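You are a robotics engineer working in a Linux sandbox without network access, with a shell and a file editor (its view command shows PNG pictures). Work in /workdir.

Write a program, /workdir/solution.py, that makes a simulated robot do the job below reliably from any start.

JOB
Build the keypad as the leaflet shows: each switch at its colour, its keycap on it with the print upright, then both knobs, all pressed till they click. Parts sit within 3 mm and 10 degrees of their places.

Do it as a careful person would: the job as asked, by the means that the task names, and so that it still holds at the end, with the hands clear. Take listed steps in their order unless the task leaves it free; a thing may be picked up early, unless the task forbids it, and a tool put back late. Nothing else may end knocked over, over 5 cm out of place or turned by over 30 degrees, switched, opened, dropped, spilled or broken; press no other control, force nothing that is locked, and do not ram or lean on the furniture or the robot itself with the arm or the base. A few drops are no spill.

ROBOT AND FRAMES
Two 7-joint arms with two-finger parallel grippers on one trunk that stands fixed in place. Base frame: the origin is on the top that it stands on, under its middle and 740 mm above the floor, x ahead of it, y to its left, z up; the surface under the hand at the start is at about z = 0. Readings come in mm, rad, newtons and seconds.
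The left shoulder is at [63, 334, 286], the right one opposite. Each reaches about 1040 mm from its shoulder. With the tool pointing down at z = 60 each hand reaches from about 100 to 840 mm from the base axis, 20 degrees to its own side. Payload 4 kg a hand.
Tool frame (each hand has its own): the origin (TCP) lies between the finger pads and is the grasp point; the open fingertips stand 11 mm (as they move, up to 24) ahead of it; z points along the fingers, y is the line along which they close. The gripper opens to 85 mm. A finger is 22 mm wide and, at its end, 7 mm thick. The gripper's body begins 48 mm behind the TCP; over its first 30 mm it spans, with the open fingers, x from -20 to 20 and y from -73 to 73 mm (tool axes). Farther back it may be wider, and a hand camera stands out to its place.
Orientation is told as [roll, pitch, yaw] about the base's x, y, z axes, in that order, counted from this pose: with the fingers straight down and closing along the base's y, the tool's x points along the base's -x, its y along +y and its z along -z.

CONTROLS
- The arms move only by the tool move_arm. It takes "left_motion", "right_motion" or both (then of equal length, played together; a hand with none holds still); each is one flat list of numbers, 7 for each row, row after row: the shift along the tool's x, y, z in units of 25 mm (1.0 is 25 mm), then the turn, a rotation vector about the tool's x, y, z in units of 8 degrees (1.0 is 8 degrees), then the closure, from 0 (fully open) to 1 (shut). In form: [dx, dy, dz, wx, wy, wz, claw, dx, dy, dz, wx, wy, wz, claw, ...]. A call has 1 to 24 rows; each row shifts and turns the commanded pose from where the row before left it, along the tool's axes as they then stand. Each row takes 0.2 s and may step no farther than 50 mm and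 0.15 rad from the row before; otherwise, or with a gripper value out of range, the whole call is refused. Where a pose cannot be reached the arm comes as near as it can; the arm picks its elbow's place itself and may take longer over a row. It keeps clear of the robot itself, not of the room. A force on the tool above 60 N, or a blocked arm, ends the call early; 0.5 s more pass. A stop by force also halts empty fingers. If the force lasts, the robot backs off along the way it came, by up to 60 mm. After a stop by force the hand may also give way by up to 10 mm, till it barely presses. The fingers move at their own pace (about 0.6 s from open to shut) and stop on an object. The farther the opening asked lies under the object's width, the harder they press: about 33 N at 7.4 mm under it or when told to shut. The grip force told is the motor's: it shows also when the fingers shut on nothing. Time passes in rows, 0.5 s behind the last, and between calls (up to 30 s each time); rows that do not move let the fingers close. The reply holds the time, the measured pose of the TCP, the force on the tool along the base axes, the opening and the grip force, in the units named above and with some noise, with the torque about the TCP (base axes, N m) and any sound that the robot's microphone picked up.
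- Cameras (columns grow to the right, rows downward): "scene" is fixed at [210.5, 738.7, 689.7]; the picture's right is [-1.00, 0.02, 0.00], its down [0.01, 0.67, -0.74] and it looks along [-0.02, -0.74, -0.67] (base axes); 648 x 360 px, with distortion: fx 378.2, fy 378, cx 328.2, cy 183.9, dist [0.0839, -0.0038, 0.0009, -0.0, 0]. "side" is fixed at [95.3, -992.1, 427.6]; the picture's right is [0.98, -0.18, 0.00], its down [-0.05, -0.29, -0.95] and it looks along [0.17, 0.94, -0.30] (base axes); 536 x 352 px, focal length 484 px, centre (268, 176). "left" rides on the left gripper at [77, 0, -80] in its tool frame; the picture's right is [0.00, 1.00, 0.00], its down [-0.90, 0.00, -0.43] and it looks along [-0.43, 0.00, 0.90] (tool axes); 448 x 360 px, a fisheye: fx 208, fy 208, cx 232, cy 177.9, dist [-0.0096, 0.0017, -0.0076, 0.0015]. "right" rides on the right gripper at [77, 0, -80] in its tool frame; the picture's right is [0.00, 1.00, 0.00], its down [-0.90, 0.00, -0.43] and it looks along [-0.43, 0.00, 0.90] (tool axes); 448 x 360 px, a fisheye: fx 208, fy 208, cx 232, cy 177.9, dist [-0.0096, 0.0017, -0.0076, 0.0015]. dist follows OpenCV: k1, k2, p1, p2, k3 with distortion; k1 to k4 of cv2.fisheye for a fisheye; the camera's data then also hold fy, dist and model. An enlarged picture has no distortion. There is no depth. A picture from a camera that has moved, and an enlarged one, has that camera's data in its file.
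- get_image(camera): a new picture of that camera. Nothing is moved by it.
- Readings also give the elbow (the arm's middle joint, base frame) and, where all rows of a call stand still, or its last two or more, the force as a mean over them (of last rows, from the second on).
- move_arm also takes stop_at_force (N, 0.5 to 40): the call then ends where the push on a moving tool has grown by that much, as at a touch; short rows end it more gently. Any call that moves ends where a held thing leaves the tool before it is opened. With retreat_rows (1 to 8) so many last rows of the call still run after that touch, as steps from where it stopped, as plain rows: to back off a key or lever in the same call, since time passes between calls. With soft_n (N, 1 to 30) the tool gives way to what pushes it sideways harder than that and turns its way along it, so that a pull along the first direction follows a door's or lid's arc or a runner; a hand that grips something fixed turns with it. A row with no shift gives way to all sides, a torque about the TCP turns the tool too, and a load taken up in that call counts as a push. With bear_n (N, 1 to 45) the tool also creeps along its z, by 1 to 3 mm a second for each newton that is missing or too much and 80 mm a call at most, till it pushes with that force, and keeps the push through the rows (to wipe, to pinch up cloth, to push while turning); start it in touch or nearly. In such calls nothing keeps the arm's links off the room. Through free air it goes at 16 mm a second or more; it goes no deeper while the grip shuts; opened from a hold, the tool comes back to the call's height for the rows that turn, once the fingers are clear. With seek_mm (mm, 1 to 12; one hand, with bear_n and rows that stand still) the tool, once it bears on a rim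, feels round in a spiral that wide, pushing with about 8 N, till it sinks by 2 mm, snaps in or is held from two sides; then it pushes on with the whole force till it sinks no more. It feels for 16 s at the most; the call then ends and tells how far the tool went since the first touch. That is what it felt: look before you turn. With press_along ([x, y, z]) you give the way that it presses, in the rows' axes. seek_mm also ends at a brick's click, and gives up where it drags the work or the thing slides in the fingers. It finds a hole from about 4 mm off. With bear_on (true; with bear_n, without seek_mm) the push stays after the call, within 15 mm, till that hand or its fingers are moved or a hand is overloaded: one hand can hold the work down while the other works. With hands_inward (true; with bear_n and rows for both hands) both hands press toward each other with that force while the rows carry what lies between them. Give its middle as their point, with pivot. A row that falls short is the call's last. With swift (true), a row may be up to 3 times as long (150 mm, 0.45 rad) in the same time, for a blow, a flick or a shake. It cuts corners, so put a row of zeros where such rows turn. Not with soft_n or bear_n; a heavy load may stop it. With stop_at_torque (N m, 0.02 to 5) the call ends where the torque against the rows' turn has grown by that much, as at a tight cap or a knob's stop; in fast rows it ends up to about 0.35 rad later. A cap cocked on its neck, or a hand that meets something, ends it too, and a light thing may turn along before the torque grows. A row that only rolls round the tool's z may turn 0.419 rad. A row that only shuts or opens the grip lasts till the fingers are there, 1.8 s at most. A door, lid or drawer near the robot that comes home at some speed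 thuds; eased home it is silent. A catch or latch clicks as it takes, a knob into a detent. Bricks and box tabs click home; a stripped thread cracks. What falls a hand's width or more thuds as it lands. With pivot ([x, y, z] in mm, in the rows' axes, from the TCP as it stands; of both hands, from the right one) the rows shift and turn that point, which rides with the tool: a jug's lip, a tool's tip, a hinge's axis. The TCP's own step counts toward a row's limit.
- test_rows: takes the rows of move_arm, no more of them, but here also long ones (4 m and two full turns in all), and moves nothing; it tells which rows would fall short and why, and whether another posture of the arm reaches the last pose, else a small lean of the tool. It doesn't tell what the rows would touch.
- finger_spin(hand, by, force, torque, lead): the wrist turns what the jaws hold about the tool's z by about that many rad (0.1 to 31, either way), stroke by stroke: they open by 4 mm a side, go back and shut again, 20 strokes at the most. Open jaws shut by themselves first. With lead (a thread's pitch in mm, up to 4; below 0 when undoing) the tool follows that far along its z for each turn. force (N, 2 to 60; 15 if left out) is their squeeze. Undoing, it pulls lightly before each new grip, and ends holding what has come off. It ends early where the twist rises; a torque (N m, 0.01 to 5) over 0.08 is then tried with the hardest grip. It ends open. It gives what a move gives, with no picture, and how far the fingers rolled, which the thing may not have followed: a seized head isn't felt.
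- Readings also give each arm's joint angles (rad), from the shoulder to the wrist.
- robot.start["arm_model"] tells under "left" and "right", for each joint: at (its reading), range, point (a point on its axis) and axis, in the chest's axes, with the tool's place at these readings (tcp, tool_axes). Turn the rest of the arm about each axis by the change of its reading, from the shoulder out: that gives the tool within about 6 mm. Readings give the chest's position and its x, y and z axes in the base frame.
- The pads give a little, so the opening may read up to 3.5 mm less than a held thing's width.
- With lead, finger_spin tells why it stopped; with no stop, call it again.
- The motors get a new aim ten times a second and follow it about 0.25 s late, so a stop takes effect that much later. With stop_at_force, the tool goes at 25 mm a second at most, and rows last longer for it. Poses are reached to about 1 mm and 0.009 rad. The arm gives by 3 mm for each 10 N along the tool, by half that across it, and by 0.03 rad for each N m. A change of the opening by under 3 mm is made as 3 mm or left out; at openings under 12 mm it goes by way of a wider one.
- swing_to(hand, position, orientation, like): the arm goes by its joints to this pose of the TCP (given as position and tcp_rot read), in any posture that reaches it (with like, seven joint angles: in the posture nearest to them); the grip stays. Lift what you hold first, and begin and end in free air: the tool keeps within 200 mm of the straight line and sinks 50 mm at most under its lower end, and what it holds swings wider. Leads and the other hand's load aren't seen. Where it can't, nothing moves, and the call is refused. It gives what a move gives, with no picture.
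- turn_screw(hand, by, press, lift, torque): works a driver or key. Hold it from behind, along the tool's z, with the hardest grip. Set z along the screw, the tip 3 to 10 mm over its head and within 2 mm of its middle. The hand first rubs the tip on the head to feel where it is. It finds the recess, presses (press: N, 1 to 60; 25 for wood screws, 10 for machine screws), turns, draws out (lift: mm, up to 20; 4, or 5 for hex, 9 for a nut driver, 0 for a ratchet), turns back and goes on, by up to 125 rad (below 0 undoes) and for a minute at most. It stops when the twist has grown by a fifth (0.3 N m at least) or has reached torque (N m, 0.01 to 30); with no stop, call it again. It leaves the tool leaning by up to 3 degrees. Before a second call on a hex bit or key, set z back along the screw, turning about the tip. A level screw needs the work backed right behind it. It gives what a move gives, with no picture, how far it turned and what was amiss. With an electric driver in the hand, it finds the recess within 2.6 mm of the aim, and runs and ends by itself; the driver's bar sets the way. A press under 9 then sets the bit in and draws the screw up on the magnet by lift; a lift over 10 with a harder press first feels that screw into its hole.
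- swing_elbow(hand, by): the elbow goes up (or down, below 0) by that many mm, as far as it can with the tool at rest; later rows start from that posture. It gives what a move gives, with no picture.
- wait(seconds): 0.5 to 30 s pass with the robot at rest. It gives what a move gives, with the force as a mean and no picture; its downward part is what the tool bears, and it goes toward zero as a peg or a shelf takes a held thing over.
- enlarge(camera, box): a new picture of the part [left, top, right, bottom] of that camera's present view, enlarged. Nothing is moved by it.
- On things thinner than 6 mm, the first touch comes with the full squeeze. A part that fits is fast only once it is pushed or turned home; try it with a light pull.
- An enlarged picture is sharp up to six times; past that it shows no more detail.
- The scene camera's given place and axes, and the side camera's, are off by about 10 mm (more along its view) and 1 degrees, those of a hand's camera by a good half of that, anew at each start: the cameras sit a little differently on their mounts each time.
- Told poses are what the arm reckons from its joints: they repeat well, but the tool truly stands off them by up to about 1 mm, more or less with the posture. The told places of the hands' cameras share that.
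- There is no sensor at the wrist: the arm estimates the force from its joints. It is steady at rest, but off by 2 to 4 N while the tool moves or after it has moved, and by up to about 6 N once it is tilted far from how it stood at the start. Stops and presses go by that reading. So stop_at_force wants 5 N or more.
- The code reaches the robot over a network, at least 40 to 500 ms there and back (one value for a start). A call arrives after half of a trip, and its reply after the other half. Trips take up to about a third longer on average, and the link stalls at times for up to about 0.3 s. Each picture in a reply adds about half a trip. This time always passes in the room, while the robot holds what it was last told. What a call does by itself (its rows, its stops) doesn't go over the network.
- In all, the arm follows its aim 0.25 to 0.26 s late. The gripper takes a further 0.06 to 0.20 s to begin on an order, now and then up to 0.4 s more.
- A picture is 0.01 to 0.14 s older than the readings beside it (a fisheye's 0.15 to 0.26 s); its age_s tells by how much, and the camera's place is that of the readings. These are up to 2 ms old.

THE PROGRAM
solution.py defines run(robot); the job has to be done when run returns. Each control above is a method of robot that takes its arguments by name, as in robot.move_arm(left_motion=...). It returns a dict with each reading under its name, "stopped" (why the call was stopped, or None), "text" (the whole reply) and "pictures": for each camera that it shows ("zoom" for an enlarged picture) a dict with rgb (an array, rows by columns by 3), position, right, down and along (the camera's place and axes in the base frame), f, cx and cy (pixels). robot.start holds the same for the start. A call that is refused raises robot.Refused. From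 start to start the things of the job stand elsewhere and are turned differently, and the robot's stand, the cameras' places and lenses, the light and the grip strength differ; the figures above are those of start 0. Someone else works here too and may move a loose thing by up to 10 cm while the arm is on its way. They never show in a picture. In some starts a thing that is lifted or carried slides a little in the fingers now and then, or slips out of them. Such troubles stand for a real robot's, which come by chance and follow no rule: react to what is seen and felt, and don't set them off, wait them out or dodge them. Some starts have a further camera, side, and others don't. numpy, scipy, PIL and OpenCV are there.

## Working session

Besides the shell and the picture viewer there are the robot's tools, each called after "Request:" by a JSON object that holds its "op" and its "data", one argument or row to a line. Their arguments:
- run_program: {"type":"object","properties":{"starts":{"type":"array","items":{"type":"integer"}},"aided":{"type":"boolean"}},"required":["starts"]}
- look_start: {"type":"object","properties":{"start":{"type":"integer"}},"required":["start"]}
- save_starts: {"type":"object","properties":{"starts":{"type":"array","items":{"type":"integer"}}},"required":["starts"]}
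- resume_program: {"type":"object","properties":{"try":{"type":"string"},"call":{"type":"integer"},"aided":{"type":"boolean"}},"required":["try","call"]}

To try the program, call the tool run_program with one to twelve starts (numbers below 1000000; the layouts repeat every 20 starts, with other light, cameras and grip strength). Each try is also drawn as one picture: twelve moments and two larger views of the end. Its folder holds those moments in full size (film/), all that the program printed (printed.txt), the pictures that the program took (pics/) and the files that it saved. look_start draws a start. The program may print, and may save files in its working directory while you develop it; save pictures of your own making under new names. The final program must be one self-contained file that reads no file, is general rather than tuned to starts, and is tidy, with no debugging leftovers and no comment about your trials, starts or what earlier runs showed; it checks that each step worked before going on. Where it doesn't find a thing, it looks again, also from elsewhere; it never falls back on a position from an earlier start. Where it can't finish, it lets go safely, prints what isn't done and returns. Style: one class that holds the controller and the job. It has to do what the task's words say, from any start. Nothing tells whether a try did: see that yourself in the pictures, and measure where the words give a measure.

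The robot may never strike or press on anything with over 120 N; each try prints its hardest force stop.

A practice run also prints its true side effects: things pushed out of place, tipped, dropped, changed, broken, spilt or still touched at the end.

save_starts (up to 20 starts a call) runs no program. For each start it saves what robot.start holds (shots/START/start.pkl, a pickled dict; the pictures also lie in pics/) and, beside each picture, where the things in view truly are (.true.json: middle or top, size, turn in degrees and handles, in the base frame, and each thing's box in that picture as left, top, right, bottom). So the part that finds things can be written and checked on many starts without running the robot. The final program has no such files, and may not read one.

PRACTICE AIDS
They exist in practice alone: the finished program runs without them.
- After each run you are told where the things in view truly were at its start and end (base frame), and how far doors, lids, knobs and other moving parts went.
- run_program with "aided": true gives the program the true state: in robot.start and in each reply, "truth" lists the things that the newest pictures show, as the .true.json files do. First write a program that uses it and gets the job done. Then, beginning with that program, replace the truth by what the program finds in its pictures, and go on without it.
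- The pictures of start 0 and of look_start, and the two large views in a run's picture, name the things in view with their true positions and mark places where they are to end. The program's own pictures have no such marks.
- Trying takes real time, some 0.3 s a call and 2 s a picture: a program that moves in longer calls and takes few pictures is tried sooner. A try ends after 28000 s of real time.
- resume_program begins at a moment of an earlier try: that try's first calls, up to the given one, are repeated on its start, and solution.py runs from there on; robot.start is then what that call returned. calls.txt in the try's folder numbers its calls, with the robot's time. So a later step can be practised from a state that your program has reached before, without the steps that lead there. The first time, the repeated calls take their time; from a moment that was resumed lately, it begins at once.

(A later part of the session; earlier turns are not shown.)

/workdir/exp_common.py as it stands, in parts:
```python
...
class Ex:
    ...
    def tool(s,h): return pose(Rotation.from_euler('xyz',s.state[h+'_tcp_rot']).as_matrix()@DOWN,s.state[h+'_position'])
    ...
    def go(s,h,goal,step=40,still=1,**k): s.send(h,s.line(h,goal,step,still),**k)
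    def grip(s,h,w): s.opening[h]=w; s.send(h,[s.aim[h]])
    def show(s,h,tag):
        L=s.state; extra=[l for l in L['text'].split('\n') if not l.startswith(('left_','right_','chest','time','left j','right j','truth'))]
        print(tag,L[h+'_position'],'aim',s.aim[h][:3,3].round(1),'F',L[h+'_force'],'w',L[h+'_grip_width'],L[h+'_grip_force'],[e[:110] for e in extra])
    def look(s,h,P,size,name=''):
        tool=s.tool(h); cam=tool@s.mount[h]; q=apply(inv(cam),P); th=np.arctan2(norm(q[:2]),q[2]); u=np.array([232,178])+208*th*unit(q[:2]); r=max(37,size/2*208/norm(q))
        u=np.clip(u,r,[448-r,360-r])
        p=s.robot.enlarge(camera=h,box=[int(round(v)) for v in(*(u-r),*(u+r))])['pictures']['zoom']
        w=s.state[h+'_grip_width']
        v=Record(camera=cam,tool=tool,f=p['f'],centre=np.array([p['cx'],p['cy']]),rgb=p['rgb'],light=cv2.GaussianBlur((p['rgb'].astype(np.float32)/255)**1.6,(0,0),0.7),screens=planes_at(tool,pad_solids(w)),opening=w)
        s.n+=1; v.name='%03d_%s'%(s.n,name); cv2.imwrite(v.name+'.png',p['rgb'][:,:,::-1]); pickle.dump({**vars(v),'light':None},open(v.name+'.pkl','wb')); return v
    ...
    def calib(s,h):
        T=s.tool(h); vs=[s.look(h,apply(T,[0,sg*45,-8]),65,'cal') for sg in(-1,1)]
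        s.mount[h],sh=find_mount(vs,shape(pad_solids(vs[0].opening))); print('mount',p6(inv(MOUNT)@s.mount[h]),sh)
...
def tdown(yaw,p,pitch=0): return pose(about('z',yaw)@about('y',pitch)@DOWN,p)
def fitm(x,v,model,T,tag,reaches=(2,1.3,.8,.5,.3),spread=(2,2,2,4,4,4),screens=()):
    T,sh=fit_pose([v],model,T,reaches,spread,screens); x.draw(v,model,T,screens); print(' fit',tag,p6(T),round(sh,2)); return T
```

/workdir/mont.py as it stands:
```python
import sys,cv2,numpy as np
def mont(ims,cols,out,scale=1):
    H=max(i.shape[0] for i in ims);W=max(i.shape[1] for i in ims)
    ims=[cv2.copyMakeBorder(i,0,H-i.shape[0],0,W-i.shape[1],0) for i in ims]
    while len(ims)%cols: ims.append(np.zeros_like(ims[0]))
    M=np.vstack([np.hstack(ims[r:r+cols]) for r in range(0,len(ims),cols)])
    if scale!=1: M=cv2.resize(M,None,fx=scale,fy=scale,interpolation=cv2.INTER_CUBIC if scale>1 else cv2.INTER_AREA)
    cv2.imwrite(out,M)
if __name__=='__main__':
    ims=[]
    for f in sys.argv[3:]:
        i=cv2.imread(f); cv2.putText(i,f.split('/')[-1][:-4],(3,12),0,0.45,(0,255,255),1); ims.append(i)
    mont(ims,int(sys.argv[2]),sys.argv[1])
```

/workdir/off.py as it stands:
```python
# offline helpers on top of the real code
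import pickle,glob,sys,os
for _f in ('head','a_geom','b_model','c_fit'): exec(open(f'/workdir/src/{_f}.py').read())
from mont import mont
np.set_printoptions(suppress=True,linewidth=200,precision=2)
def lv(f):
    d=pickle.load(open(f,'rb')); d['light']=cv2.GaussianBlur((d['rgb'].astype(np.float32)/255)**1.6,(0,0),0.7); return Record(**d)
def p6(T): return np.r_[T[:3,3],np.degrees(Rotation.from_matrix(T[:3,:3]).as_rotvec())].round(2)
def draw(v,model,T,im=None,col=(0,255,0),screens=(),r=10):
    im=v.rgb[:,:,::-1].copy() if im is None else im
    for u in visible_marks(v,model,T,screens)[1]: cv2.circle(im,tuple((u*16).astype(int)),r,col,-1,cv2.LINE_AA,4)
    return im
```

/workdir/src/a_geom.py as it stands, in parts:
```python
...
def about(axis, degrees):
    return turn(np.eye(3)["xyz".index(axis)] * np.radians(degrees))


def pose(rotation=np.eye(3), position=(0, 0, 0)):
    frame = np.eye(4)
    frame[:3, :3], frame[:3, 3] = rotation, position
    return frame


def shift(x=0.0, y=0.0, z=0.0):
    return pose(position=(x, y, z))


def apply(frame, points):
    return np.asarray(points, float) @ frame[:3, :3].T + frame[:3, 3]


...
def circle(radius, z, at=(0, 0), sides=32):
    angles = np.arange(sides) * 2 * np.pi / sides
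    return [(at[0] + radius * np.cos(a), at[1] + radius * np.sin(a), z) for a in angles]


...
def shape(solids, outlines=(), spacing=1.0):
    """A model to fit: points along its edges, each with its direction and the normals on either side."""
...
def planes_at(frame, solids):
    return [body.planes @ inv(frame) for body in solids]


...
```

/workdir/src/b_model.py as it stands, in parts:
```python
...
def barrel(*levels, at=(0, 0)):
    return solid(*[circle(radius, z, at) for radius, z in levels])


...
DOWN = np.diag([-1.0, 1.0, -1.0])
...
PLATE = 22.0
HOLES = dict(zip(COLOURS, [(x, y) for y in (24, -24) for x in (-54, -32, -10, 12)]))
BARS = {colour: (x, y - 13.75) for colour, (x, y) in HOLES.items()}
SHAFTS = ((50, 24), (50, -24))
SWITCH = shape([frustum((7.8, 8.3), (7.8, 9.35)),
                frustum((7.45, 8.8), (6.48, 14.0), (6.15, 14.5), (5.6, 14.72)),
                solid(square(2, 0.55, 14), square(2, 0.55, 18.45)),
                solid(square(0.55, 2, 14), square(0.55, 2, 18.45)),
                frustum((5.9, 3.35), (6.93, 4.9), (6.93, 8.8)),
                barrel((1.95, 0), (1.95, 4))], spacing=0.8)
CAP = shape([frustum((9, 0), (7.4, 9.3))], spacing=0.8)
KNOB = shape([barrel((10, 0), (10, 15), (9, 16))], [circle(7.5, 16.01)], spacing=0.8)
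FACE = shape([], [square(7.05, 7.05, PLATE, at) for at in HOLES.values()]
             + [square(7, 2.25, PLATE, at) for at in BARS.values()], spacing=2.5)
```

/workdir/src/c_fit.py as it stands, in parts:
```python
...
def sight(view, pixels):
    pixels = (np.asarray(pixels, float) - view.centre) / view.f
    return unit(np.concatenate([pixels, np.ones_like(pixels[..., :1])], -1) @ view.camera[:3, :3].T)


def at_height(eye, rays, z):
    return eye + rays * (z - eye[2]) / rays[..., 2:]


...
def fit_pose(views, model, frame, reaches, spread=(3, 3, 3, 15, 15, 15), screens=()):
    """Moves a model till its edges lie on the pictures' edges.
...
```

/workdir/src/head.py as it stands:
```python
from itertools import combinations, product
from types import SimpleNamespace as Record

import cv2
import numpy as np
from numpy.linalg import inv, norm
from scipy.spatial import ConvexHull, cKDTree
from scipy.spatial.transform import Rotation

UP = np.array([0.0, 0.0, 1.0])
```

View /workdir/v/m.png

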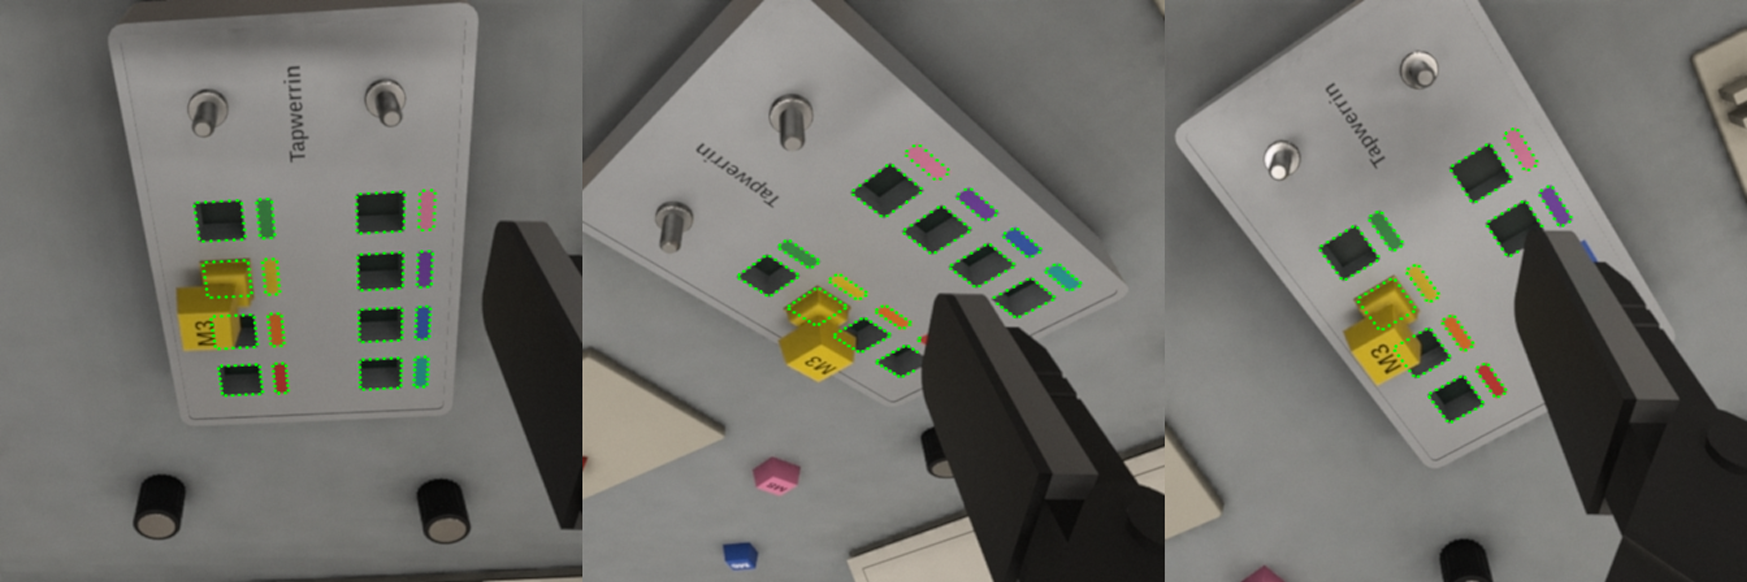

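```bash
cd /workdir && cat > t1.py <<'E'
from off import *
from scipy.optimize import minimize
R='runs/006_start4/'
cs=[lv(glob.glob(R+f'0{n}_*.pkl')[0]) for n in (16,19,22)]
case=pose(about('z',-174.9),(282.2,82.6,0))
Ts=[fit_pose([v],FACE,case,(2,1.3,.8,.5,.3,.3),(2,2,2,1,1,4))[0] for v in cs]
sv=[lv(glob.glob(R+f'0{n}_*.pkl')[0]) for n in (17,20,23,18,21,24)]
for i,v in enumerate(sv): v.camera=inv(Ts[i%3])@v.camera
def mk(g): return shape([barrel((g[0],22),(g[0],g[1])),barrel((3,g[1]),(3,g[2]-g[3]),(3-g[3],g[2]))],spacing=.5)
ims=[]
for k in (0,1):
    res=[]
    for g in product((5,5.25,5.5),(23.5,24,24.5),(34,34.5,35,35.5,36),(.8,1)):
        T,sh=fit_pose(sv[3*k:3*k+3],mk(g),shift(50,SHAFTS[k][1]-.7),(1,.6,.4,.3),(1,1,.05,.05,.05,.05)); res.append((sh,g,T))
    res.sort(key=lambda a:-a[0])
    for r in res[:4]: print(round(r[0],3),r[1],p6(r[2]))
    ims+=[draw(v,mk(res[0][1]),res[0][2])[100:330,100:330] for v in sv[3*k:3*k+3]]
vs=[lv(glob.glob(R+f'0{n}_*.pkl')[0]) for n in (25,26,27)]
P=[at_height(v.camera[:3,3],sight(v,u),15) for v,u in zip(vs,((163,257),(202,287),(177,278)))]; print(P)
def kn(g): return shape([barrel((g[0],0),(g[0],g[1]-.5),(g[0]-.5,g[1]))],[circle(g[2],g[1]+.01)],spacing=.5)
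res=[]
for g in product((8.5,8.75,9,9.25,9.5),(13,14,15,16),(6.5,6.75,7,7.25)):
    T,sh=fit_pose(vs,kn(g),shift(*np.mean(P,0)[:2]),(2,1,.6,.4,.3),(2,2,1,.05,.05,.05)); res.append((sh,g,T))
res.sort(key=lambda a:-a[0])
for r in res[:6]: print(round(r[0],3),r[1],p6(r[2]))
ims+=[draw(v,kn(res[0][1]),res[0][2])[130:360,60:290] for v in vs]
mont(ims,3,'v/m.png',2)
E
python t1.py
```

```text
0.68 (5.5, 24.5, 35.5, 1) [49.65 23.09  0.06 -0.    0.    0.  ]
0.676 (5.5, 24.5, 35.5, 0.8) [49.66 23.08  0.05 -0.    0.    0.  ]
0.672 (5.25, 24.5, 35.5, 0.8) [49.84 23.05  0.03  0.01 -0.01  0.  ]
0.672 (5.5, 24.5, 35, 0.8) [49.64 23.11  0.06 -0.   -0.    0.  ]
0.786 (5.25, 24.5, 35.5, 0.8) [ 49.83 -25.16   0.04   0.    -0.    -0.  ]
0.78 (5.25, 24.5, 35.5, 1) [ 49.82 -25.16   0.05   0.    -0.    -0.  ]
0.776 (5.25, 24.5, 36, 1) [ 49.86 -25.17   0.02   0.     0.    -0.  ]
0.769 (5.25, 24.5, 35, 0.8) [ 49.82 -25.16   0.04   0.    -0.    -0.  ]
[array([429.55,  27.4 ,  15.  ]), array([430.29,  26.86,  15.  ]), array([429.19,  26.95,  15.  ])]
0.566 (9.5, 16, 7.25) [428.93  27.69   0.71  -0.     0.    -0.  ]
0.529 (9.5, 15, 7.25) [428.95  27.73   1.81   0.01   0.     0.  ]
0.517 (9.5, 16, 7) [428.91  27.79   0.93  -0.     0.     0.  ]
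0.51 (9.5, 14, 7.25) [428.76  27.75   2.81   0.01   0.     0.  ]
0.494 (9.5, 15, 7) [428.78  27.84   2.01  -0.     0.     0.  ]
0.456 (9.25, 16, 7.25) [428.85  27.88   1.02   0.01   0.    -0.  ]
```

View /workdir/v/m.png

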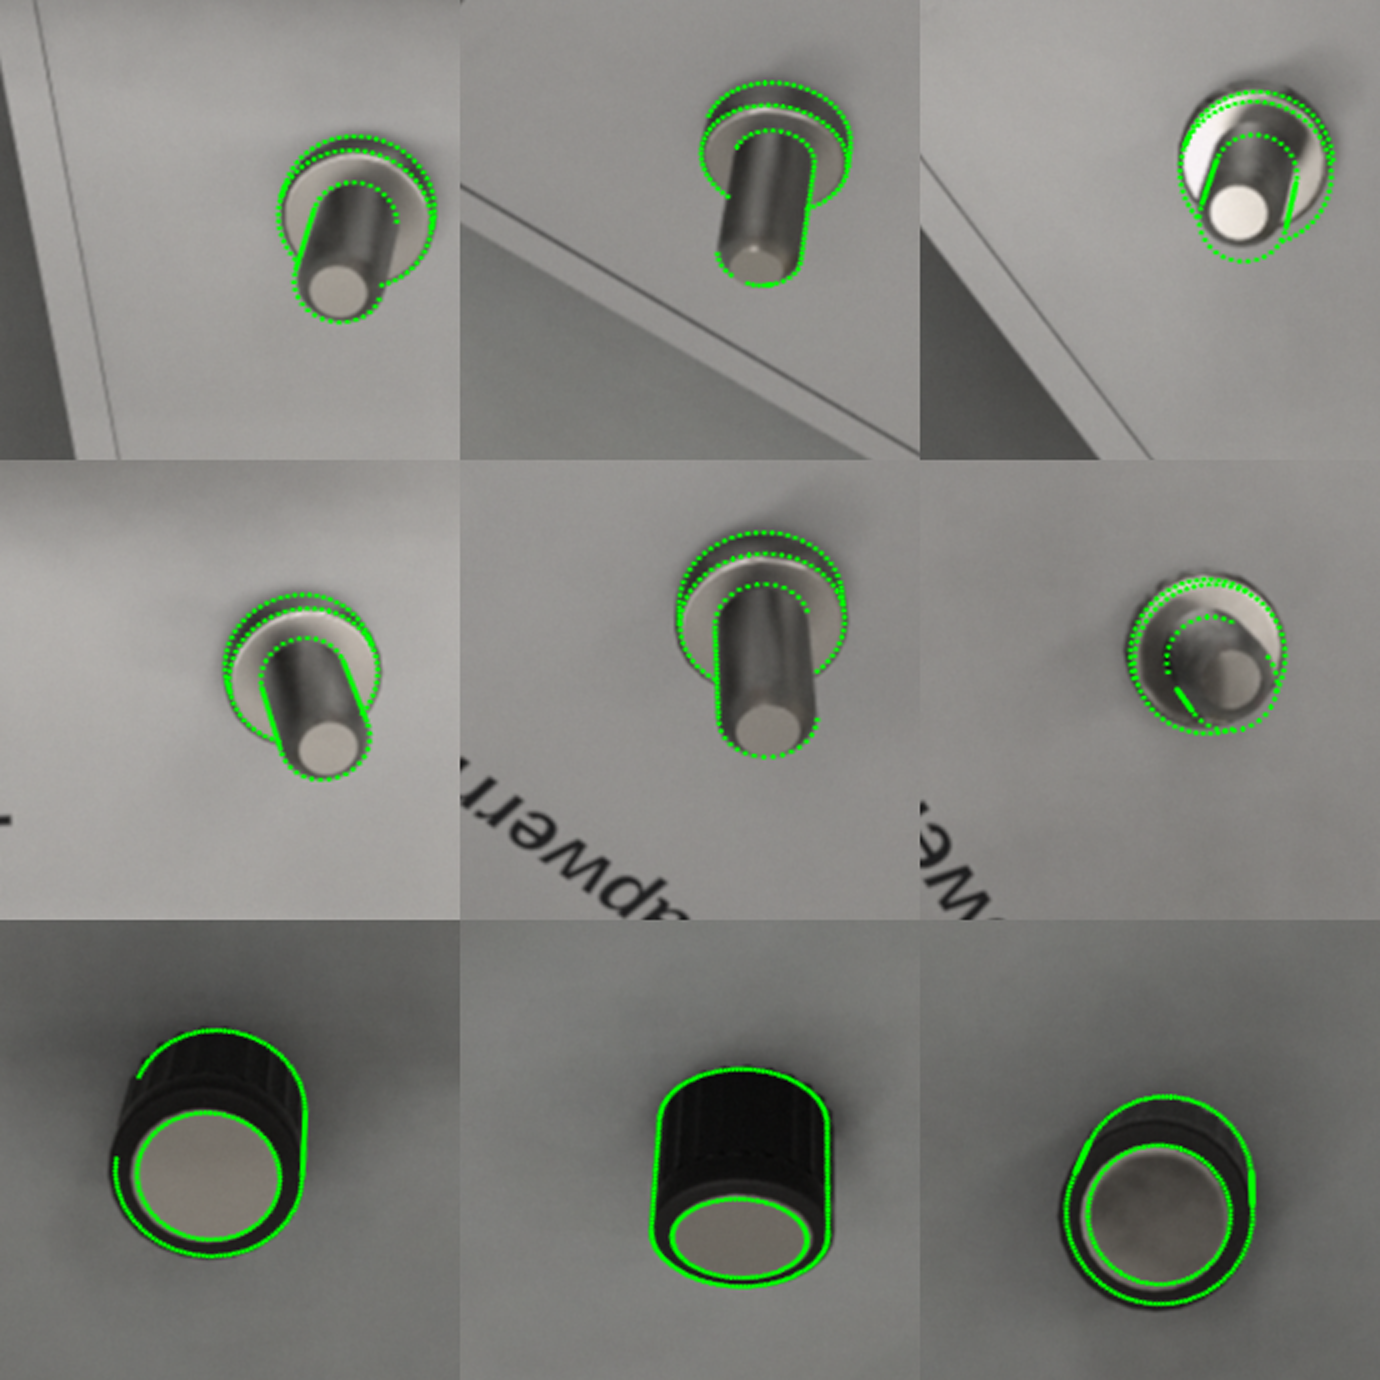

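```bash
cd /workdir && sed -i 's/for y in (24, -24) for x/for y in (25, -23) for x/; s/^KNOB = .*/KNOB = shape([barrel((9.8, 0), (9.8, 15.8), (9.1, 16.5))], [circle(7.5, 16.51)], spacing=0.8)/' src/b_model.py
cat > exp2.py <<'E'
def run(robot):
    x=Ex(robot); h='left'; T={t['name']:t for t in robot.start['truth']}
    x.go('right',tdown(0,(350,-400,330)))
    x.go(h,tdown(0,(380,150,150))); x.calib(h); x.grip(h,26)
    c=T['keypad case']; S=Record(case=pose(about('z',c['yaw']),c['centre'][:2]+[0]),scr=[])
    def pick(model,P,tipz,close,wide):
        G=P@pose(DOWN,(0,0,tipz+24.3))
        x.go(h,shift(z=60)@G); x.grip(h,wide); x.go(h,shift(z=22)@G)
        v=x.look(h,apply(P,[0,0,9]),45,'pre'); P0=P
        P=fitm(x,v,model,P,'pre',(3,2,1.3,.8,.5,.3),(3,3,1,1,1,4))
        if model is KNOB: P[:3,:3]=P0[:3,:3]
        yaw=np.degrees(np.arctan2(P[1,0],P[0,0])); G=tdown(yaw,apply(P,[0,0,tipz+24.3]))
        x.go(h,shift(z=10)@G); x.go(h,G,step=3,stop_at_force=8); x.grip(h,close); x.show(h,'grip')
        held=inv(x.tool(h))@P; held[:3,:3]=DOWN; held[1,3]=0
        x.look(h,apply(P,[0,0,9]),40,'held0')
        x.go(h,shift(z=50)@G); x.look(h,apply(x.tool(h)@held,[0,0,9]),40,'held1')
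        return held
    def insert(held,local,up,off,extra,forces,settle=False):
        x.go(h,shift(z=45)@S.case@local@inv(held))
        x.go(h,shift(z=up+4)@S.case@local@inv(held))
        for k in range(3 if settle else 1):
            v=x.look(h,apply(S.case,[-15,0,22]),120,'case')
            scr=[p for m,l in S.scr for p in planes_at(S.case@l,m.solids)]
            S.case=max((fit_pose([v],FACE,shift(dx,dy)@S.case,(2,1.3,.8,.5,.3),(2,2,1,.3,.3,4),scr) for dx in (-2,0,2) for dy in (-2,0,2)),key=lambda a:a[1])[0]; print(' case',p6(S.case))
        target=S.case@local; goal=target@shift(*off)@inv(held)
        x.go(h,shift(z=up)@goal); print('   rel',p6(inv(target)@x.tool(h)@held))
        for F in forces:
            x.go(h,shift(z=-extra)@goal,step=1,stop_at_force=F,still=0); L=x.state; print('  push',F,'rel',p6(inv(target)@x.tool(h)@held),L[h+'_force'],L[h+'_grip_width'],[l for l in L['text'].split('\n') if 'heard' in l],bool(L['stopped']))
        x.look(h,apply(target,[0,0,9]),40,'in')
        x.grip(h,x.state[h+'_grip_width']+9); x.go(h,shift(z=30)@x.aim[h])
        return target
    for col,off in (('yellow',(0,0,0)),('red',(.9,0,0)),('blue',(0,.9,0)),('pink',(1.6,0,0))):
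        print('==',col,off)
        t=T[col+' key switch']; P=pose(about('z',(t['yaw']+45)%90-45),t['centre'][:2]+[0])
        held=pick(SWITCH,P,10.5,0,26); local=pose(about('z',180),(*HOLES[col],PLATE-8.3))
        target=insert(held,local,11,off,14,(6,12,20,30,40),col=='yellow')
        P=fitm(x,x.look(h,apply(target,[0,0,9]),45,'done'),SWITCH,target,'in'); print('   rel',p6(inv(target)@P)); S.scr.append((SWITCH,local))
    for col,off in (('yellow',(0,0,0)),('red',(.7,0,0)),('blue',(0,1.2,0))):
        print('== cap',col,off)
        t=T[col+' keycap']; P=pose(about('z',(t['yaw']+45)%90-45),t['centre'][:2]+[t['centre'][2]-5])
        held=pick(CAP,P,2.5,0,28); local=pose(about('z',180),(*HOLES[col],PLATE+6))
        target=insert(held,local,8,off,18,(6,12,20,30,40))
        P=fitm(x,x.look(h,apply(target,[0,0,5]),45,'done'),CAP,target,'in',(3,2,1.3,.8,.5,.3),(.5,.5,4,2,2,2)); print('   rel',p6(inv(target)@P)); S.scr.append((CAP,local))
    print('== knob')
    held=pick(KNOB,pose(np.eye(3),(429,27.7,0)),5,0,30); local=pose(about('z',180),(*SHAFTS[0],25))
    target=insert(held,local,13,(0,0,0),16,(6,12,20,30,40))
    P=fitm(x,x.look(h,apply(target,[0,0,8]),45,'done'),KNOB,target,'in',(3,2,1.3,.8,.5,.3),(.5,.5,4,1,1,1)); print('   rel',p6(inv(target)@P))
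    x.go(h,tdown(0,(400,80,200)))
E
cat src/head.py src/a_geom.py src/b_model.py src/c_fit.py exp_common.py exp2.py > solution.py
```

```text
(no output)
```

Request:
{"op": "run_program", "data": {
  "starts": [4],
  "aided": true
}}

```text
start 4: the program ran to its end; ended at 266 s after 192 calls; force stops 0; side effects: none; picture: runs/007_start4/film.png
truly, at the start (base frame, mm): keypad case middle [284.0, 80.0, 18.0], turned -176.0 degrees; red key switch middle [436.0, 251.0, 9.0], turned 14.0 degrees; red keycap middle [321.0, -124.0, 11.0], turned -155.0 degrees; orange key switch middle [161.0, 129.0, 9.0], turned 25.0 degrees; orange keycap middle [278.0, -87.0, 11.0], turned 50.0 degrees; yellow key switch middle [390.0, 186.0, 9.0], turned 61.0 degrees; yellow keycap middle [413.0, -15.0, 5.0], turned 152.0 degrees; green key switch middle [280.0, 417.0, 9.0], turned 147.0 degrees; green keycap middle [172.0, -87.0, 5.0], turned -62.0 degrees; teal key switch middle [181.0, 224.0, 9.0], turned -101.0 degrees; teal keycap middle [167.0, -40.0, 5.0], turned -151.0 degrees; blue key switch middle [392.0, 254.0, 9.0], turned 102.0 degrees; blue keycap middle [469.0, -144.0, 5.0], turned -115.0 degrees; purple key switch middle [249.0, 301.0, 9.0], turned -98.0 degrees; purple keycap middle [215.0, -73.0, 5.0], turned 5.0 degrees; pink key switch middle [450.0, 376.0, 9.0], turned 15.0 degrees
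truly, at the end (base frame, mm): keypad case middle [283.0, 81.0, 18.0], turned -174.0 degrees; red key switch middle [339.0, 62.0, 23.0], turned 6.0 degrees; red keycap middle [339.0, 62.0, 33.0], turned -174.0 degrees; orange key switch middle [161.0, 129.0, 9.0], turned 25.0 degrees; orange keycap middle [278.0, -87.0, 11.0], turned 50.0 degrees; yellow key switch middle [295.0, 58.0, 23.0], turned 96.0 degrees; yellow keycap middle [295.0, 58.0, 33.0], turned -174.0 degrees; green key switch middle [280.0, 417.0, 9.0], turned 147.0 degrees; green keycap middle [172.0, -87.0, 5.0], turned -62.0 degrees; teal key switch middle [181.0, 224.0, 9.0], turned -101.0 degrees; teal keycap middle [167.0, -40.0, 5.0], turned -151.0 degrees; blue key switch middle [312.0, 108.0, 23.0], turned 96.0 degrees; blue keycap middle [312.0, 108.0, 33.0], turned -84.0 degrees; purple key switch middle [249.0, 301.0, 9.0], turned -98.0 degrees; purple keycap middle [215.0, -73.0, 5.0], turned 5.0 degrees; pink key switch middle [268.0, 103.0, 24.0], turned 6.0 degrees
29.79   0.36  -0.55   5.21] 0.87
   rel [-0.8   0.19  1.23  0.24 -0.58 -0.  ]
== cap red (0.7, 0, 0)
 fit pre [ 321.95 -123.8     7.29   -0.02   -0.46   25.59] 0.89
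grip [322.0, -124.0, 34.6] aim [ 321.7 -123.8   34.1] F [1.2, 0.1, 0.9] w 15.8 44.4 []
 case [ 283.33   80.84    0.28   -0.06    0.14 -174.89]
   rel [ 0.84  0.28  7.28 -0.21  0.48  0.16]
  push 6 rel [ 0.17  0.13  1.78 -0.21  0.59  0.27] [0.1, -0.9, 0.9] 15.8 [] True
  push 12 rel [ 0.3  -0.18  1.78 -0.21  0.48  0.27] [-0.7, 0.6, 1.6] 15.8 [] True
  push 20 rel [ 0.23 -0.28  1.78 -0.21  0.59  0.27] [-0.1, -0.3, 2.7] 15.8 [] True
  push 30 rel [ 0.5   0.47  0.39  0.08 -0.27 -0.13] [0.4, 0.3, 1.4] 15.8 ['heard: snap'] True
  push 40 rel [ 0.44  0.42  0.39  0.19 -0.15 -0.13] [0.6, 0.7, 2.1] 15.8 [] True
 fit in [338.86  60.95  28.7    0.44  -0.21   5.21] 0.84
   rel [-0.48  0.28  0.5   0.34 -0.27  0.1 ]
== cap blue (0, 1.2, 0)
 fit pre [ 469.75 -143.4     0.79    0.51   -0.36  -24.45] 0.91
grip [470.5, -143.5, 27.3] aim [ 469.5 -143.6   27.6] F [0.5, -0.1, 1.2] w 16.6 45.1 []
 case [ 283.35   80.83    0.58   -0.11    0.03 -174.69]
   rel [-0.6   1.7   8.04  0.15  0.04 -0.1 ]
  push 6 rel [ 0.09  0.4   1.24  0.09  0.04 -0.1 ] [0.3, -1.6, 1.2] 16.6 [] True
  push 12 rel [ 0.19  0.42  1.24  0.15  0.04 -0.1 ] [0.0, -0.1, 2.0] 16.6 [] True
  push 20 rel [-0.73  0.56  0.24  0.09  0.33  0.19] [-0.7, 1.1, 1.9] 16.6 ['heard: snap'] True
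  push 30 rel [-0.92  0.89  0.74  0.09  0.16  0.19] [0.3, 1.0, 1.8] 16.6 [] True
  push 40 rel [-0.9   1.38  1.04  0.26 -0.24  0.13] [-1.6, 1.0, 1.3] 15.8 [] True
 fit in [312.21 108.02  29.53   0.02  -0.65   6.19] 0.88
   rel [-0.78  1.41  0.98 -0.03 -0.72  0.88]
== knob
 fit pre [429.2   27.55   0.4    0.38  -0.8    0.22] 0.9
grip [429.6, 26.8, 29.7] aim [429.2  27.6  29.7] F [0.5, -1.0, 1.7] w 19.1 45.0 []
 case [ 283.1    81.82    0.48   -0.02    0.07 -174.06]
   rel [ 0.41 -0.34 12.94 -0.28 -0.01 -0.32]
  push 6 rel [ 0.34 -0.14  1.44 -0.28 -0.01 -0.32] [0.7, -1.0, 1.8] 19.1 [] True
  push 12 rel [ 0.23 -0.23  1.44 -0.28 -0.01 -0.32] [0.3, -0.3, 1.4] 19.1 [] True
  push 20 rel [-0.02  0.3  -0.07 -0.28 -0.01 -0.44] [0.5, 0.0, -1.2] 19.1 ['heard: snap'] True
  push 30 rel [ 0.45 -0.07 -0.17  0.06 -0.24 -0.15] [0.7, -0.4, 0.7] 19.1 [] True
  push 40 rel [ 0.62 -0.15 -4.26  0.18 -0.01  0.08] [-1.9, 4.2, 33.2] 19.1 [] False
OFF [236.9  52.6  80.5] [236.9, 53.4, 68.8] None
 fit in [235.83  52.81  25.54   0.43  -0.75   6.  ] 0.87
   rel [-0.03  0.06  0.07  0.34 -0.79  0.06]
```

```bash
cd /workdir && head -60 runs/007_start4/printed.txt | cut -c1-200; python mont.py v/m.png 5 $(ls runs/007_start4/*_held1.png runs/007_start4/*_done.png | sort)
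```

```text
mount [ 7.58  5.63  8.08  0.45  0.08 -1.05] 0.7788977920726693
== yellow (0, 0, 0)
 fit pre [389.93 186.92   0.81  -0.11   0.07 -28.49] 0.84
grip [390.0, 186.6, 35.2] aim [390.  187.   35.6] F [0.4, -0.3, -0.1] w 13.7 44.7 []
 case [ 283.86   79.82    0.43   -0.07    0.08 -175.47]
 case [ 283.81   79.78    0.3    -0.11    0.08 -175.45]
 case [ 283.69   79.84    0.2    -0.14    0.12 -175.45]
   rel [ 0.23  0.18 10.97 -0.26 -0.09 -0.13]
  push 6 rel [ 0.01 -0.21  2.27 -0.26 -0.09 -0.13] [1.2, -0.6, 0.8] 13.7 [] True
  push 12 rel [-0.15 -0.04  0.67  0.03  0.03 -0.02] [-0.4, 0.6, -2.1] 13.7 ['heard: snap'] True
  push 20 rel [-0.15 -0.04  0.67  0.03  0.03 -0.02] [-0.4, 0.7, 0.5] 13.7 [] True
  push 30 rel [-0.25  0.11  0.57  0.09  0.03 -0.13] [0.5, -0.9, 0.9] 13.7 [] True
  push 40 rel [-0.18  0.01  0.47  0.09 -0.09 -0.13] [-4.4, 5.1, 37.7] 13.7 [] False
OFF [295.7  55.6  78.7] [296.5, 55.5, 64.0] None
 fit in [297.95  55.74  13.52   0.44  -9.2    4.41] 0.64
   rel [ 2.29 -0.14 -0.33 -0.01 -9.3  -0.12]
== red (0.9, 0, 0)
 fit pre [436.23 251.97   0.65   0.1   -0.08  14.21] 0.79
grip [435.2, 252.4, 35.3] aim [436.2 251.9  35.4] F [0.7, -0.3, 0.3] w 13.7 44.8 []
 case [ 283.57   80.03    0.52   -0.2     0.17 -175.38]
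   rel [ 0.9  -0.03 10.09 -0.29 -0.01  0.02]
  push 6 rel [ 0.42 -0.01  1.99 -0.29 -0.01  0.02] [0.4, -0.7, 2.3] 13.7 [] True
  push 12 rel [ 0.47 -0.21  0.49 -0.11 -0.12 -0.03] [0.7, -1.9, 1.8] 13.7 ['heard: snap'] True
  push 20 rel [ 0.88  0.34  0.49  0.   -0.24 -0.03] [1.1, 0.5, 1.4] 13.7 [] True
  push 30 rel [ 0.61  0.14  0.39  0.17  0.16 -0.15] [0.0, -1.5, 0.5] 13.7 [] True
  push 40 rel [ 0.69  0.    0.29 -0.23  0.05  0.2 ] [-4.7, 5.3, 34.1] 13.7 [] False
OFF [339.4  59.5  79. ] [339.0, 59.8, 64.3] None
 fit in [341.32  59.89  13.84  -0.46  -8.47   4.76] 0.63
   rel [ 1.91  0.3  -0.21 -0.92 -8.56  0.16]
== blue (0, 0.9, 0)
 fit pre [391.3  254.54   0.41   0.12  -0.04  12.57] 0.75
grip [390.8, 254.4, 35.3] aim [391.3 254.5  35.2] F [0.7, -1.4, 0.6] w 13.7 45.3 []
 case [ 283.71   80.24    0.52   -0.17    0.14 -175.19]
   rel [ 0.16  0.25 11.12  0.13  0.12 -0.22]
  push 6 rel [-0.23  0.16  1.22  0.13  0.12 -0.11] [0.3, -0.6, 1.0] 13.7 [] True
  push 12 rel [-0.26  0.18  1.12  0.13  0.01  0.41] [0.8, -2.1, 1.5] 13.7 [] True
  push 20 rel [-0.34  0.65  0.22  0.07 -0.11 -0.11] [-0.1, -0.8, 0.5] 13.7 ['heard: snap'] True
  push 30 rel [-0.3   0.7   0.12  0.13 -0.33  0.01] [0.0, -1.0, 0.9] 13.7 [] True
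  push 40 rel [-0.34  0.55 -0.08 -0.1  -0.1   0.06] [-7.2, 4.4, 34.9] 13.7 [] False
OFF [312.9 106.3  79. ] [313.7, 106.1, 65.7] None
 fit in [315.36 106.64  13.82   0.03  -9.31   5.44] 0.66
   rel [ 1.73  0.68 -0.38 -0.46 -9.4   0.65]
== pink (1.6, 0, 0)
 fit pre [449.75 376.56   0.83  -0.05  -0.11  15.24] 0.79
grip [450.3, 376.5, 34.1] aim [449.7 376.6  35.6] F [-0.2, -1.1, 0.2] w 13.7 44.8 []
 case [ 283.76   80.74    0.3    -0.05    0.14 -174.87]
   rel [ 1.3   0.88 10.98  0.02  0.14 -0.54]
  push 6 rel [ 2.22  0.62  5.48 -0.09  0.09 -0.54] [0.6, -0.6, 0.4] 13.7 [] True
  push 12 rel [ 2.01  0.53  5.48 -0.1   0.09 -0.03] [0.5, -1.0, 0.6] 13.7 [] True
  push 20 rel [ 2.08  0.53  5.48 -0.1  -0.03 -0.03] [0.9, -0.1, 0.3] 13.7 [] True
  push 30 rel [ 1.91  0.61  5.48  0.02  0.09 -0.03] [0.1, 0.1, -0.6] 13.7 [] True
  push 40 rel [ 2.09  0.    4.98  0.02 -0.14  0.09] [-0.1, -0.5, 0.4] 14.0 [] True
 fit in [270.67 102.67  15.18   0.13  -5.98   5.21] 0.76
   rel [ 0.92  0.03  1.13 -0.23 -6.01  0.1 ]
== cap yellow (0, 0, 0)
 fit pre [413.1  -14.58   1.33   0.41  -0.94 -28.23] 0.9
grip [411.9, -14.8, 27.8] aim [412.6 -14.7  28.1] F [0.8, 0.1, 1.4] w 16.6 44.8 []
 case [ 283.49   80.76    0.61   -0.03    0.14 -174.79]
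   rel [-0.94 -0.26  7.96 -0.09  0.38 -0.4 ]
  push 6 rel [ 0.11  0.24  1.86 -0.09  0.38 -0.4 ] [0.7, -0.1, 1.6] 16.6 [] True
```

View /workdir/v/m.png

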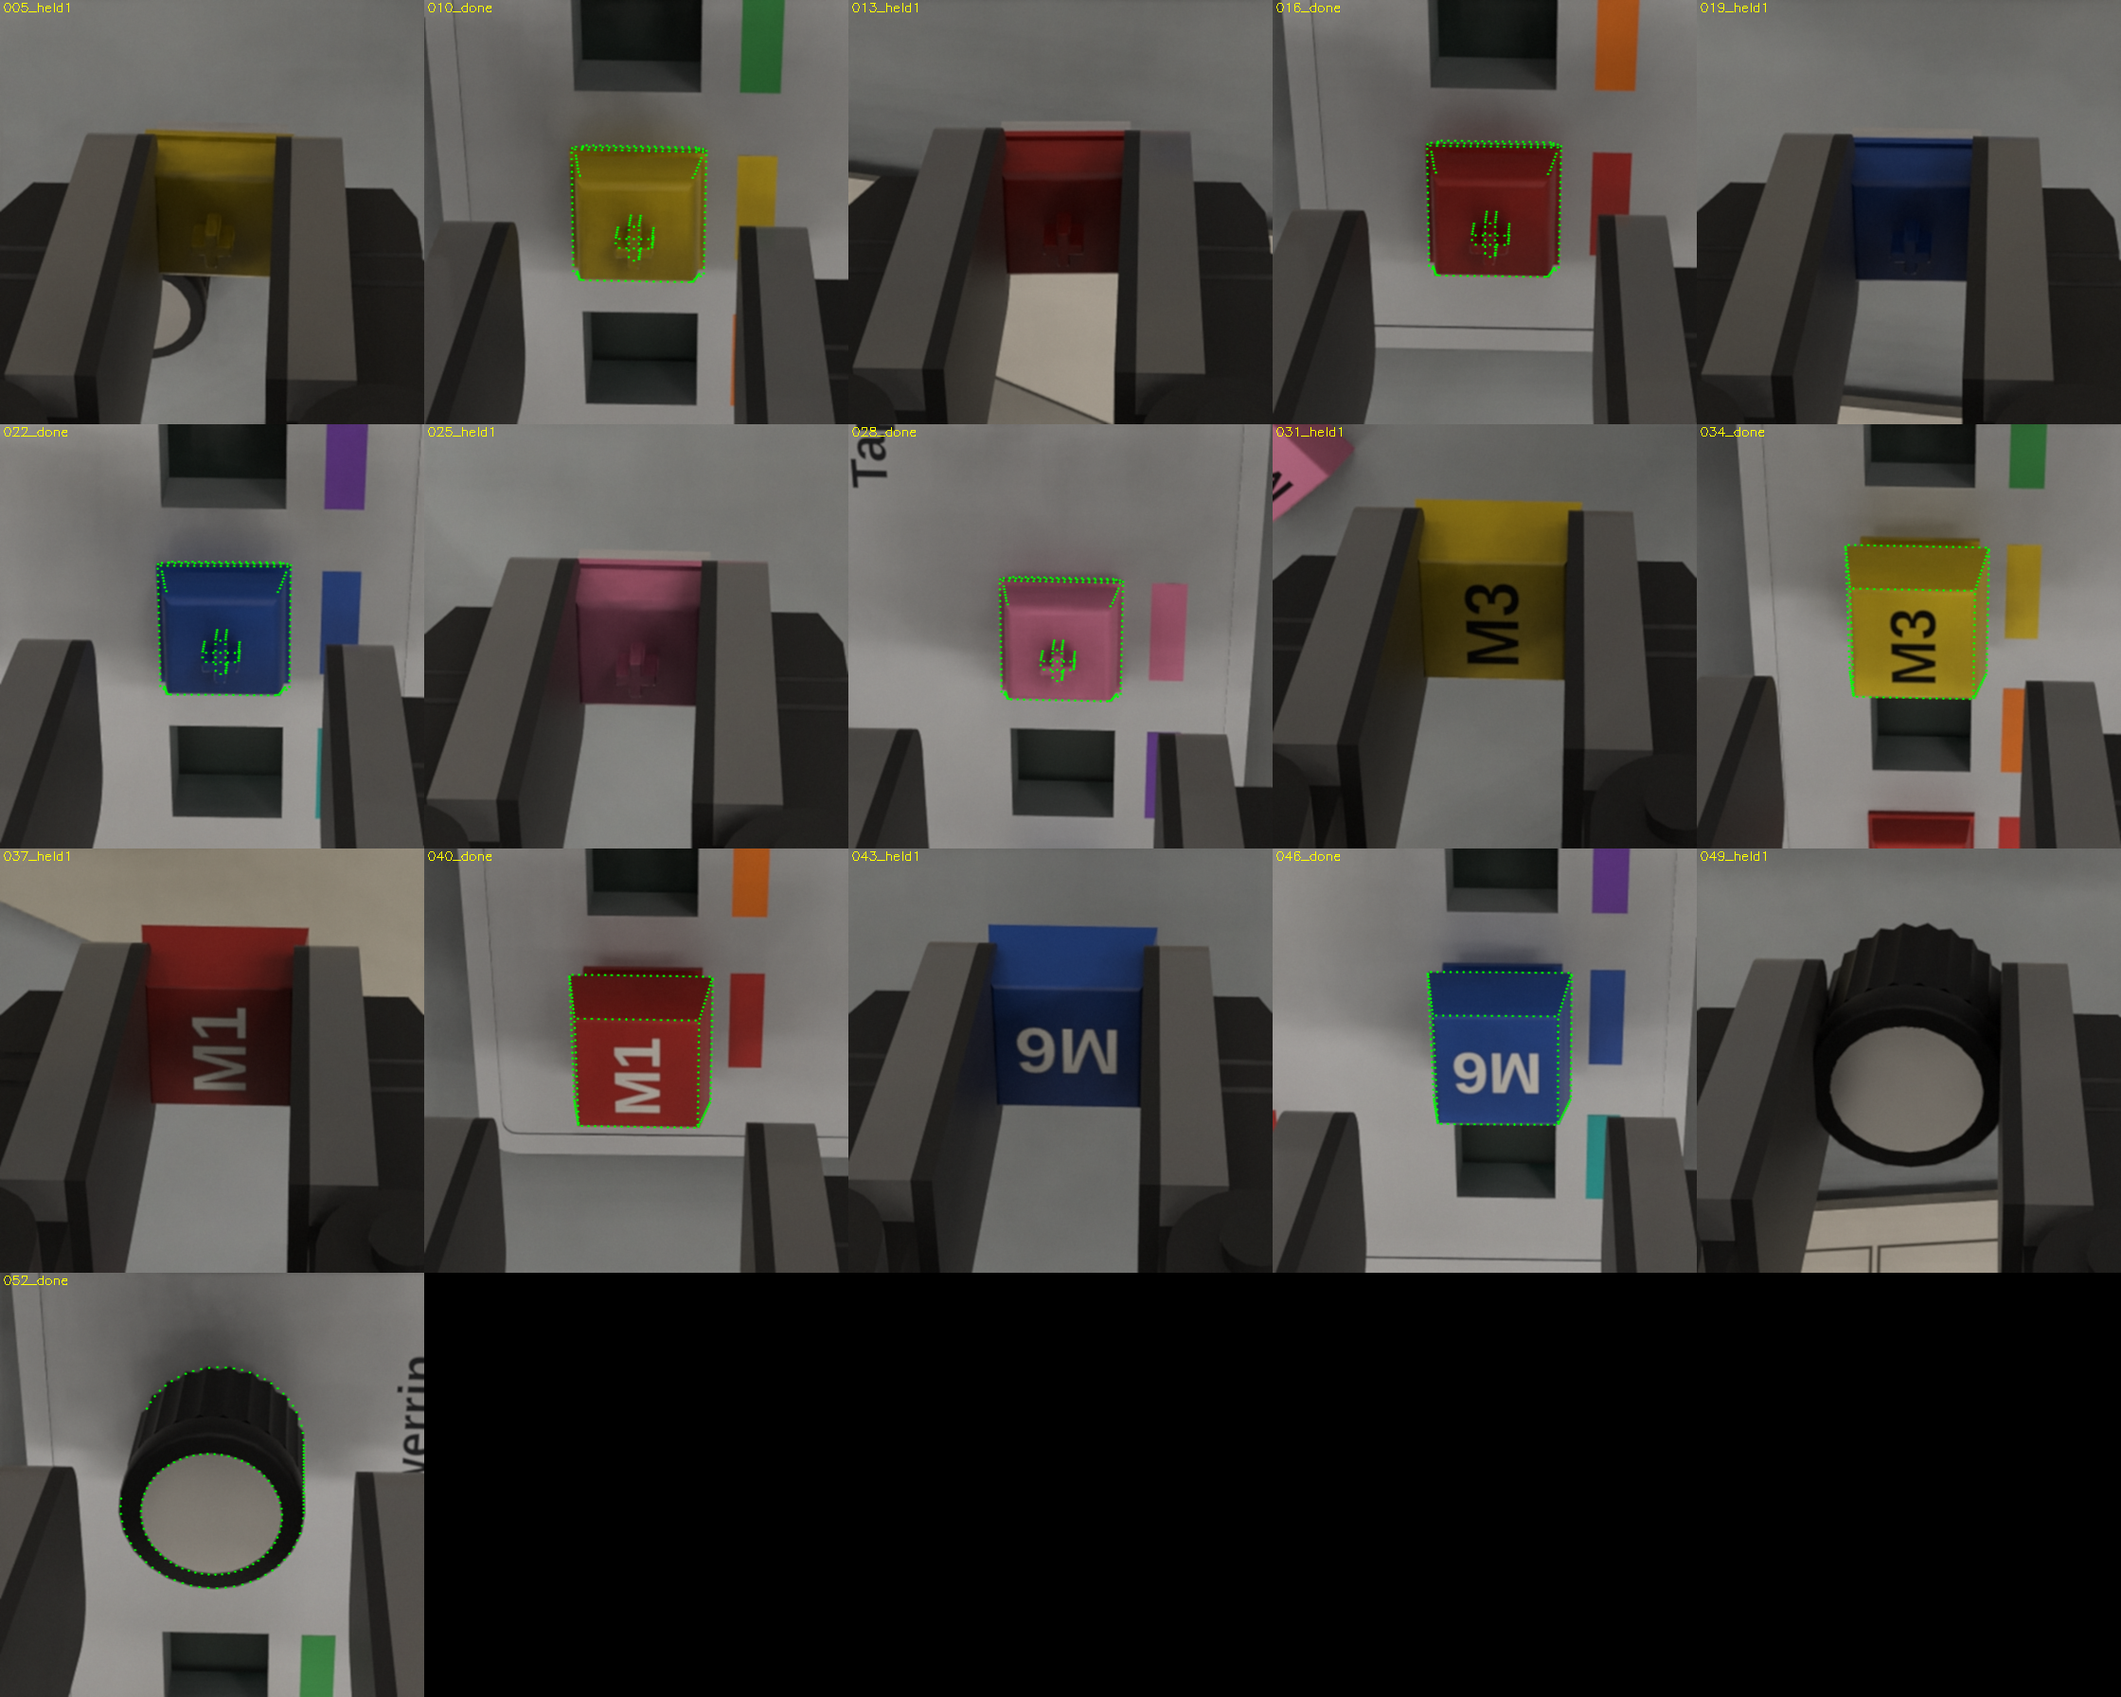

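```bash
cd /workdir
python - <<'E'
import pickle,numpy as np
for s in range(0,20,2):
    d=pickle.load(open(f'shots/{s}/start.pkl','rb')); o=[]
    for h in('left','right'):
        f=np.array(d[h+'_position'])-d[h+'_elbow']; az=np.degrees(np.arctan2(f[1],f[0])); o+=[round((180-az+180)%360-180),round(np.degrees(d[h+'_joint angles'][6]))]
    print(s,o)
m=d['arm_model']
for h in m: print(h,m[h] if not isinstance(m[h],dict) else {k:v for k,v in m[h].items()})
E
python mont.py v/m.png 4 $(for s in 1 2 5 9 10 12 13 18; do ls shots/$s/pics/*scene.png; done)
```

```text
0 [-123, 124, -140, -139]
2 [149, -148, 131, 133]
4 [-147, 148, 138, 139]
6 [-141, 142, 132, 133]
8 [-158, 159, 140, 141]
10 [-135, 136, 133, 133]
12 [-150, 151, 142, 143]
14 [-141, 142, 144, 145]
16 [-140, 141, 139, 140]
18 [-143, 145, -147, -146]
left {'at': [0.53145, 0.69237, -0.12531, 0.72204, 0.07924, 1.73119, 2.52427], 'range': [[-3.05433, 3.05433], [-2.19911, 2.19911], [-3.05433, 3.05433], [0.03491, 2.53073], [-3.05433, 3.05433], [-2.04204, 2.04204], [-3.05433, 3.05433]], 'point': [[60.0, 330.0, -128.3], [62.7, 334.6, 0.0], [181.7, 272.1, 162.0], [293.7, 198.9, 324.4], [458.1, 75.0, 358.1], [543.4, 14.5, 375.0], [543.0, 14.2, 207.5]], 'axis': [[0.0, 0.0, -1.0], [0.5068, 0.8621, 0.0], [0.5503, -0.3235, 0.7698], [0.5858, 0.8066, -0.0798], [0.8062, -0.5698, 0.1592], [0.5774, 0.8165, -0.0016], [-0.0013, -0.001, -1.0]], 'slides': [False, False, False, False, False, False, False], 'tcp': [542.9, 14.0, 65.5], 'tool_axes': [[-1.0, -0.0018, 0.0013], [-0.0018, 1.0, -0.001], [-0.0013, -0.001, -1.0]]}
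right {'at': [0.37141, 0.37664, 0.92764, 1.59785, -0.30875, 1.32121, -2.54417], 'range': [[-3.05433, 3.05433], [-2.19911, 2.19911], [-3.05433, 3.05433], [0.03491, 2.53073], [-3.05433, 3.05433], [-2.04204, 2.04204], [-3.05433, 3.05433]], 'point': [[60.0, -330.0, -128.3], [62.0, -335.0, 0.0], [136.4, -312.9, 195.7], [211.5, -279.5, 389.4], [381.4, -388.2, 336.4], [466.3, -445.9, 310.3], [466.6, -445.9, 142.9]], 'axis': [[0.0, 0.0, 1.0], [-0.363, 0.9318, 0.0], [-0.3427, -0.1335, -0.9299], [0.4757, 0.8289, -0.2943], [-0.8005, 0.5467, 0.2456], [0.564, 0.8258, 0.0004], [-0.0013, 0.0005, 1.0]], 'slides': [False, False, False, False, False, False, False], 'tcp': [466.8, -445.9, 0.8], 'tool_axes': [[-1.0, 0.0018, -0.0013], [0.0018, 1.0, -0.0005], [0.0013, -0.0005, -1.0]]}
```

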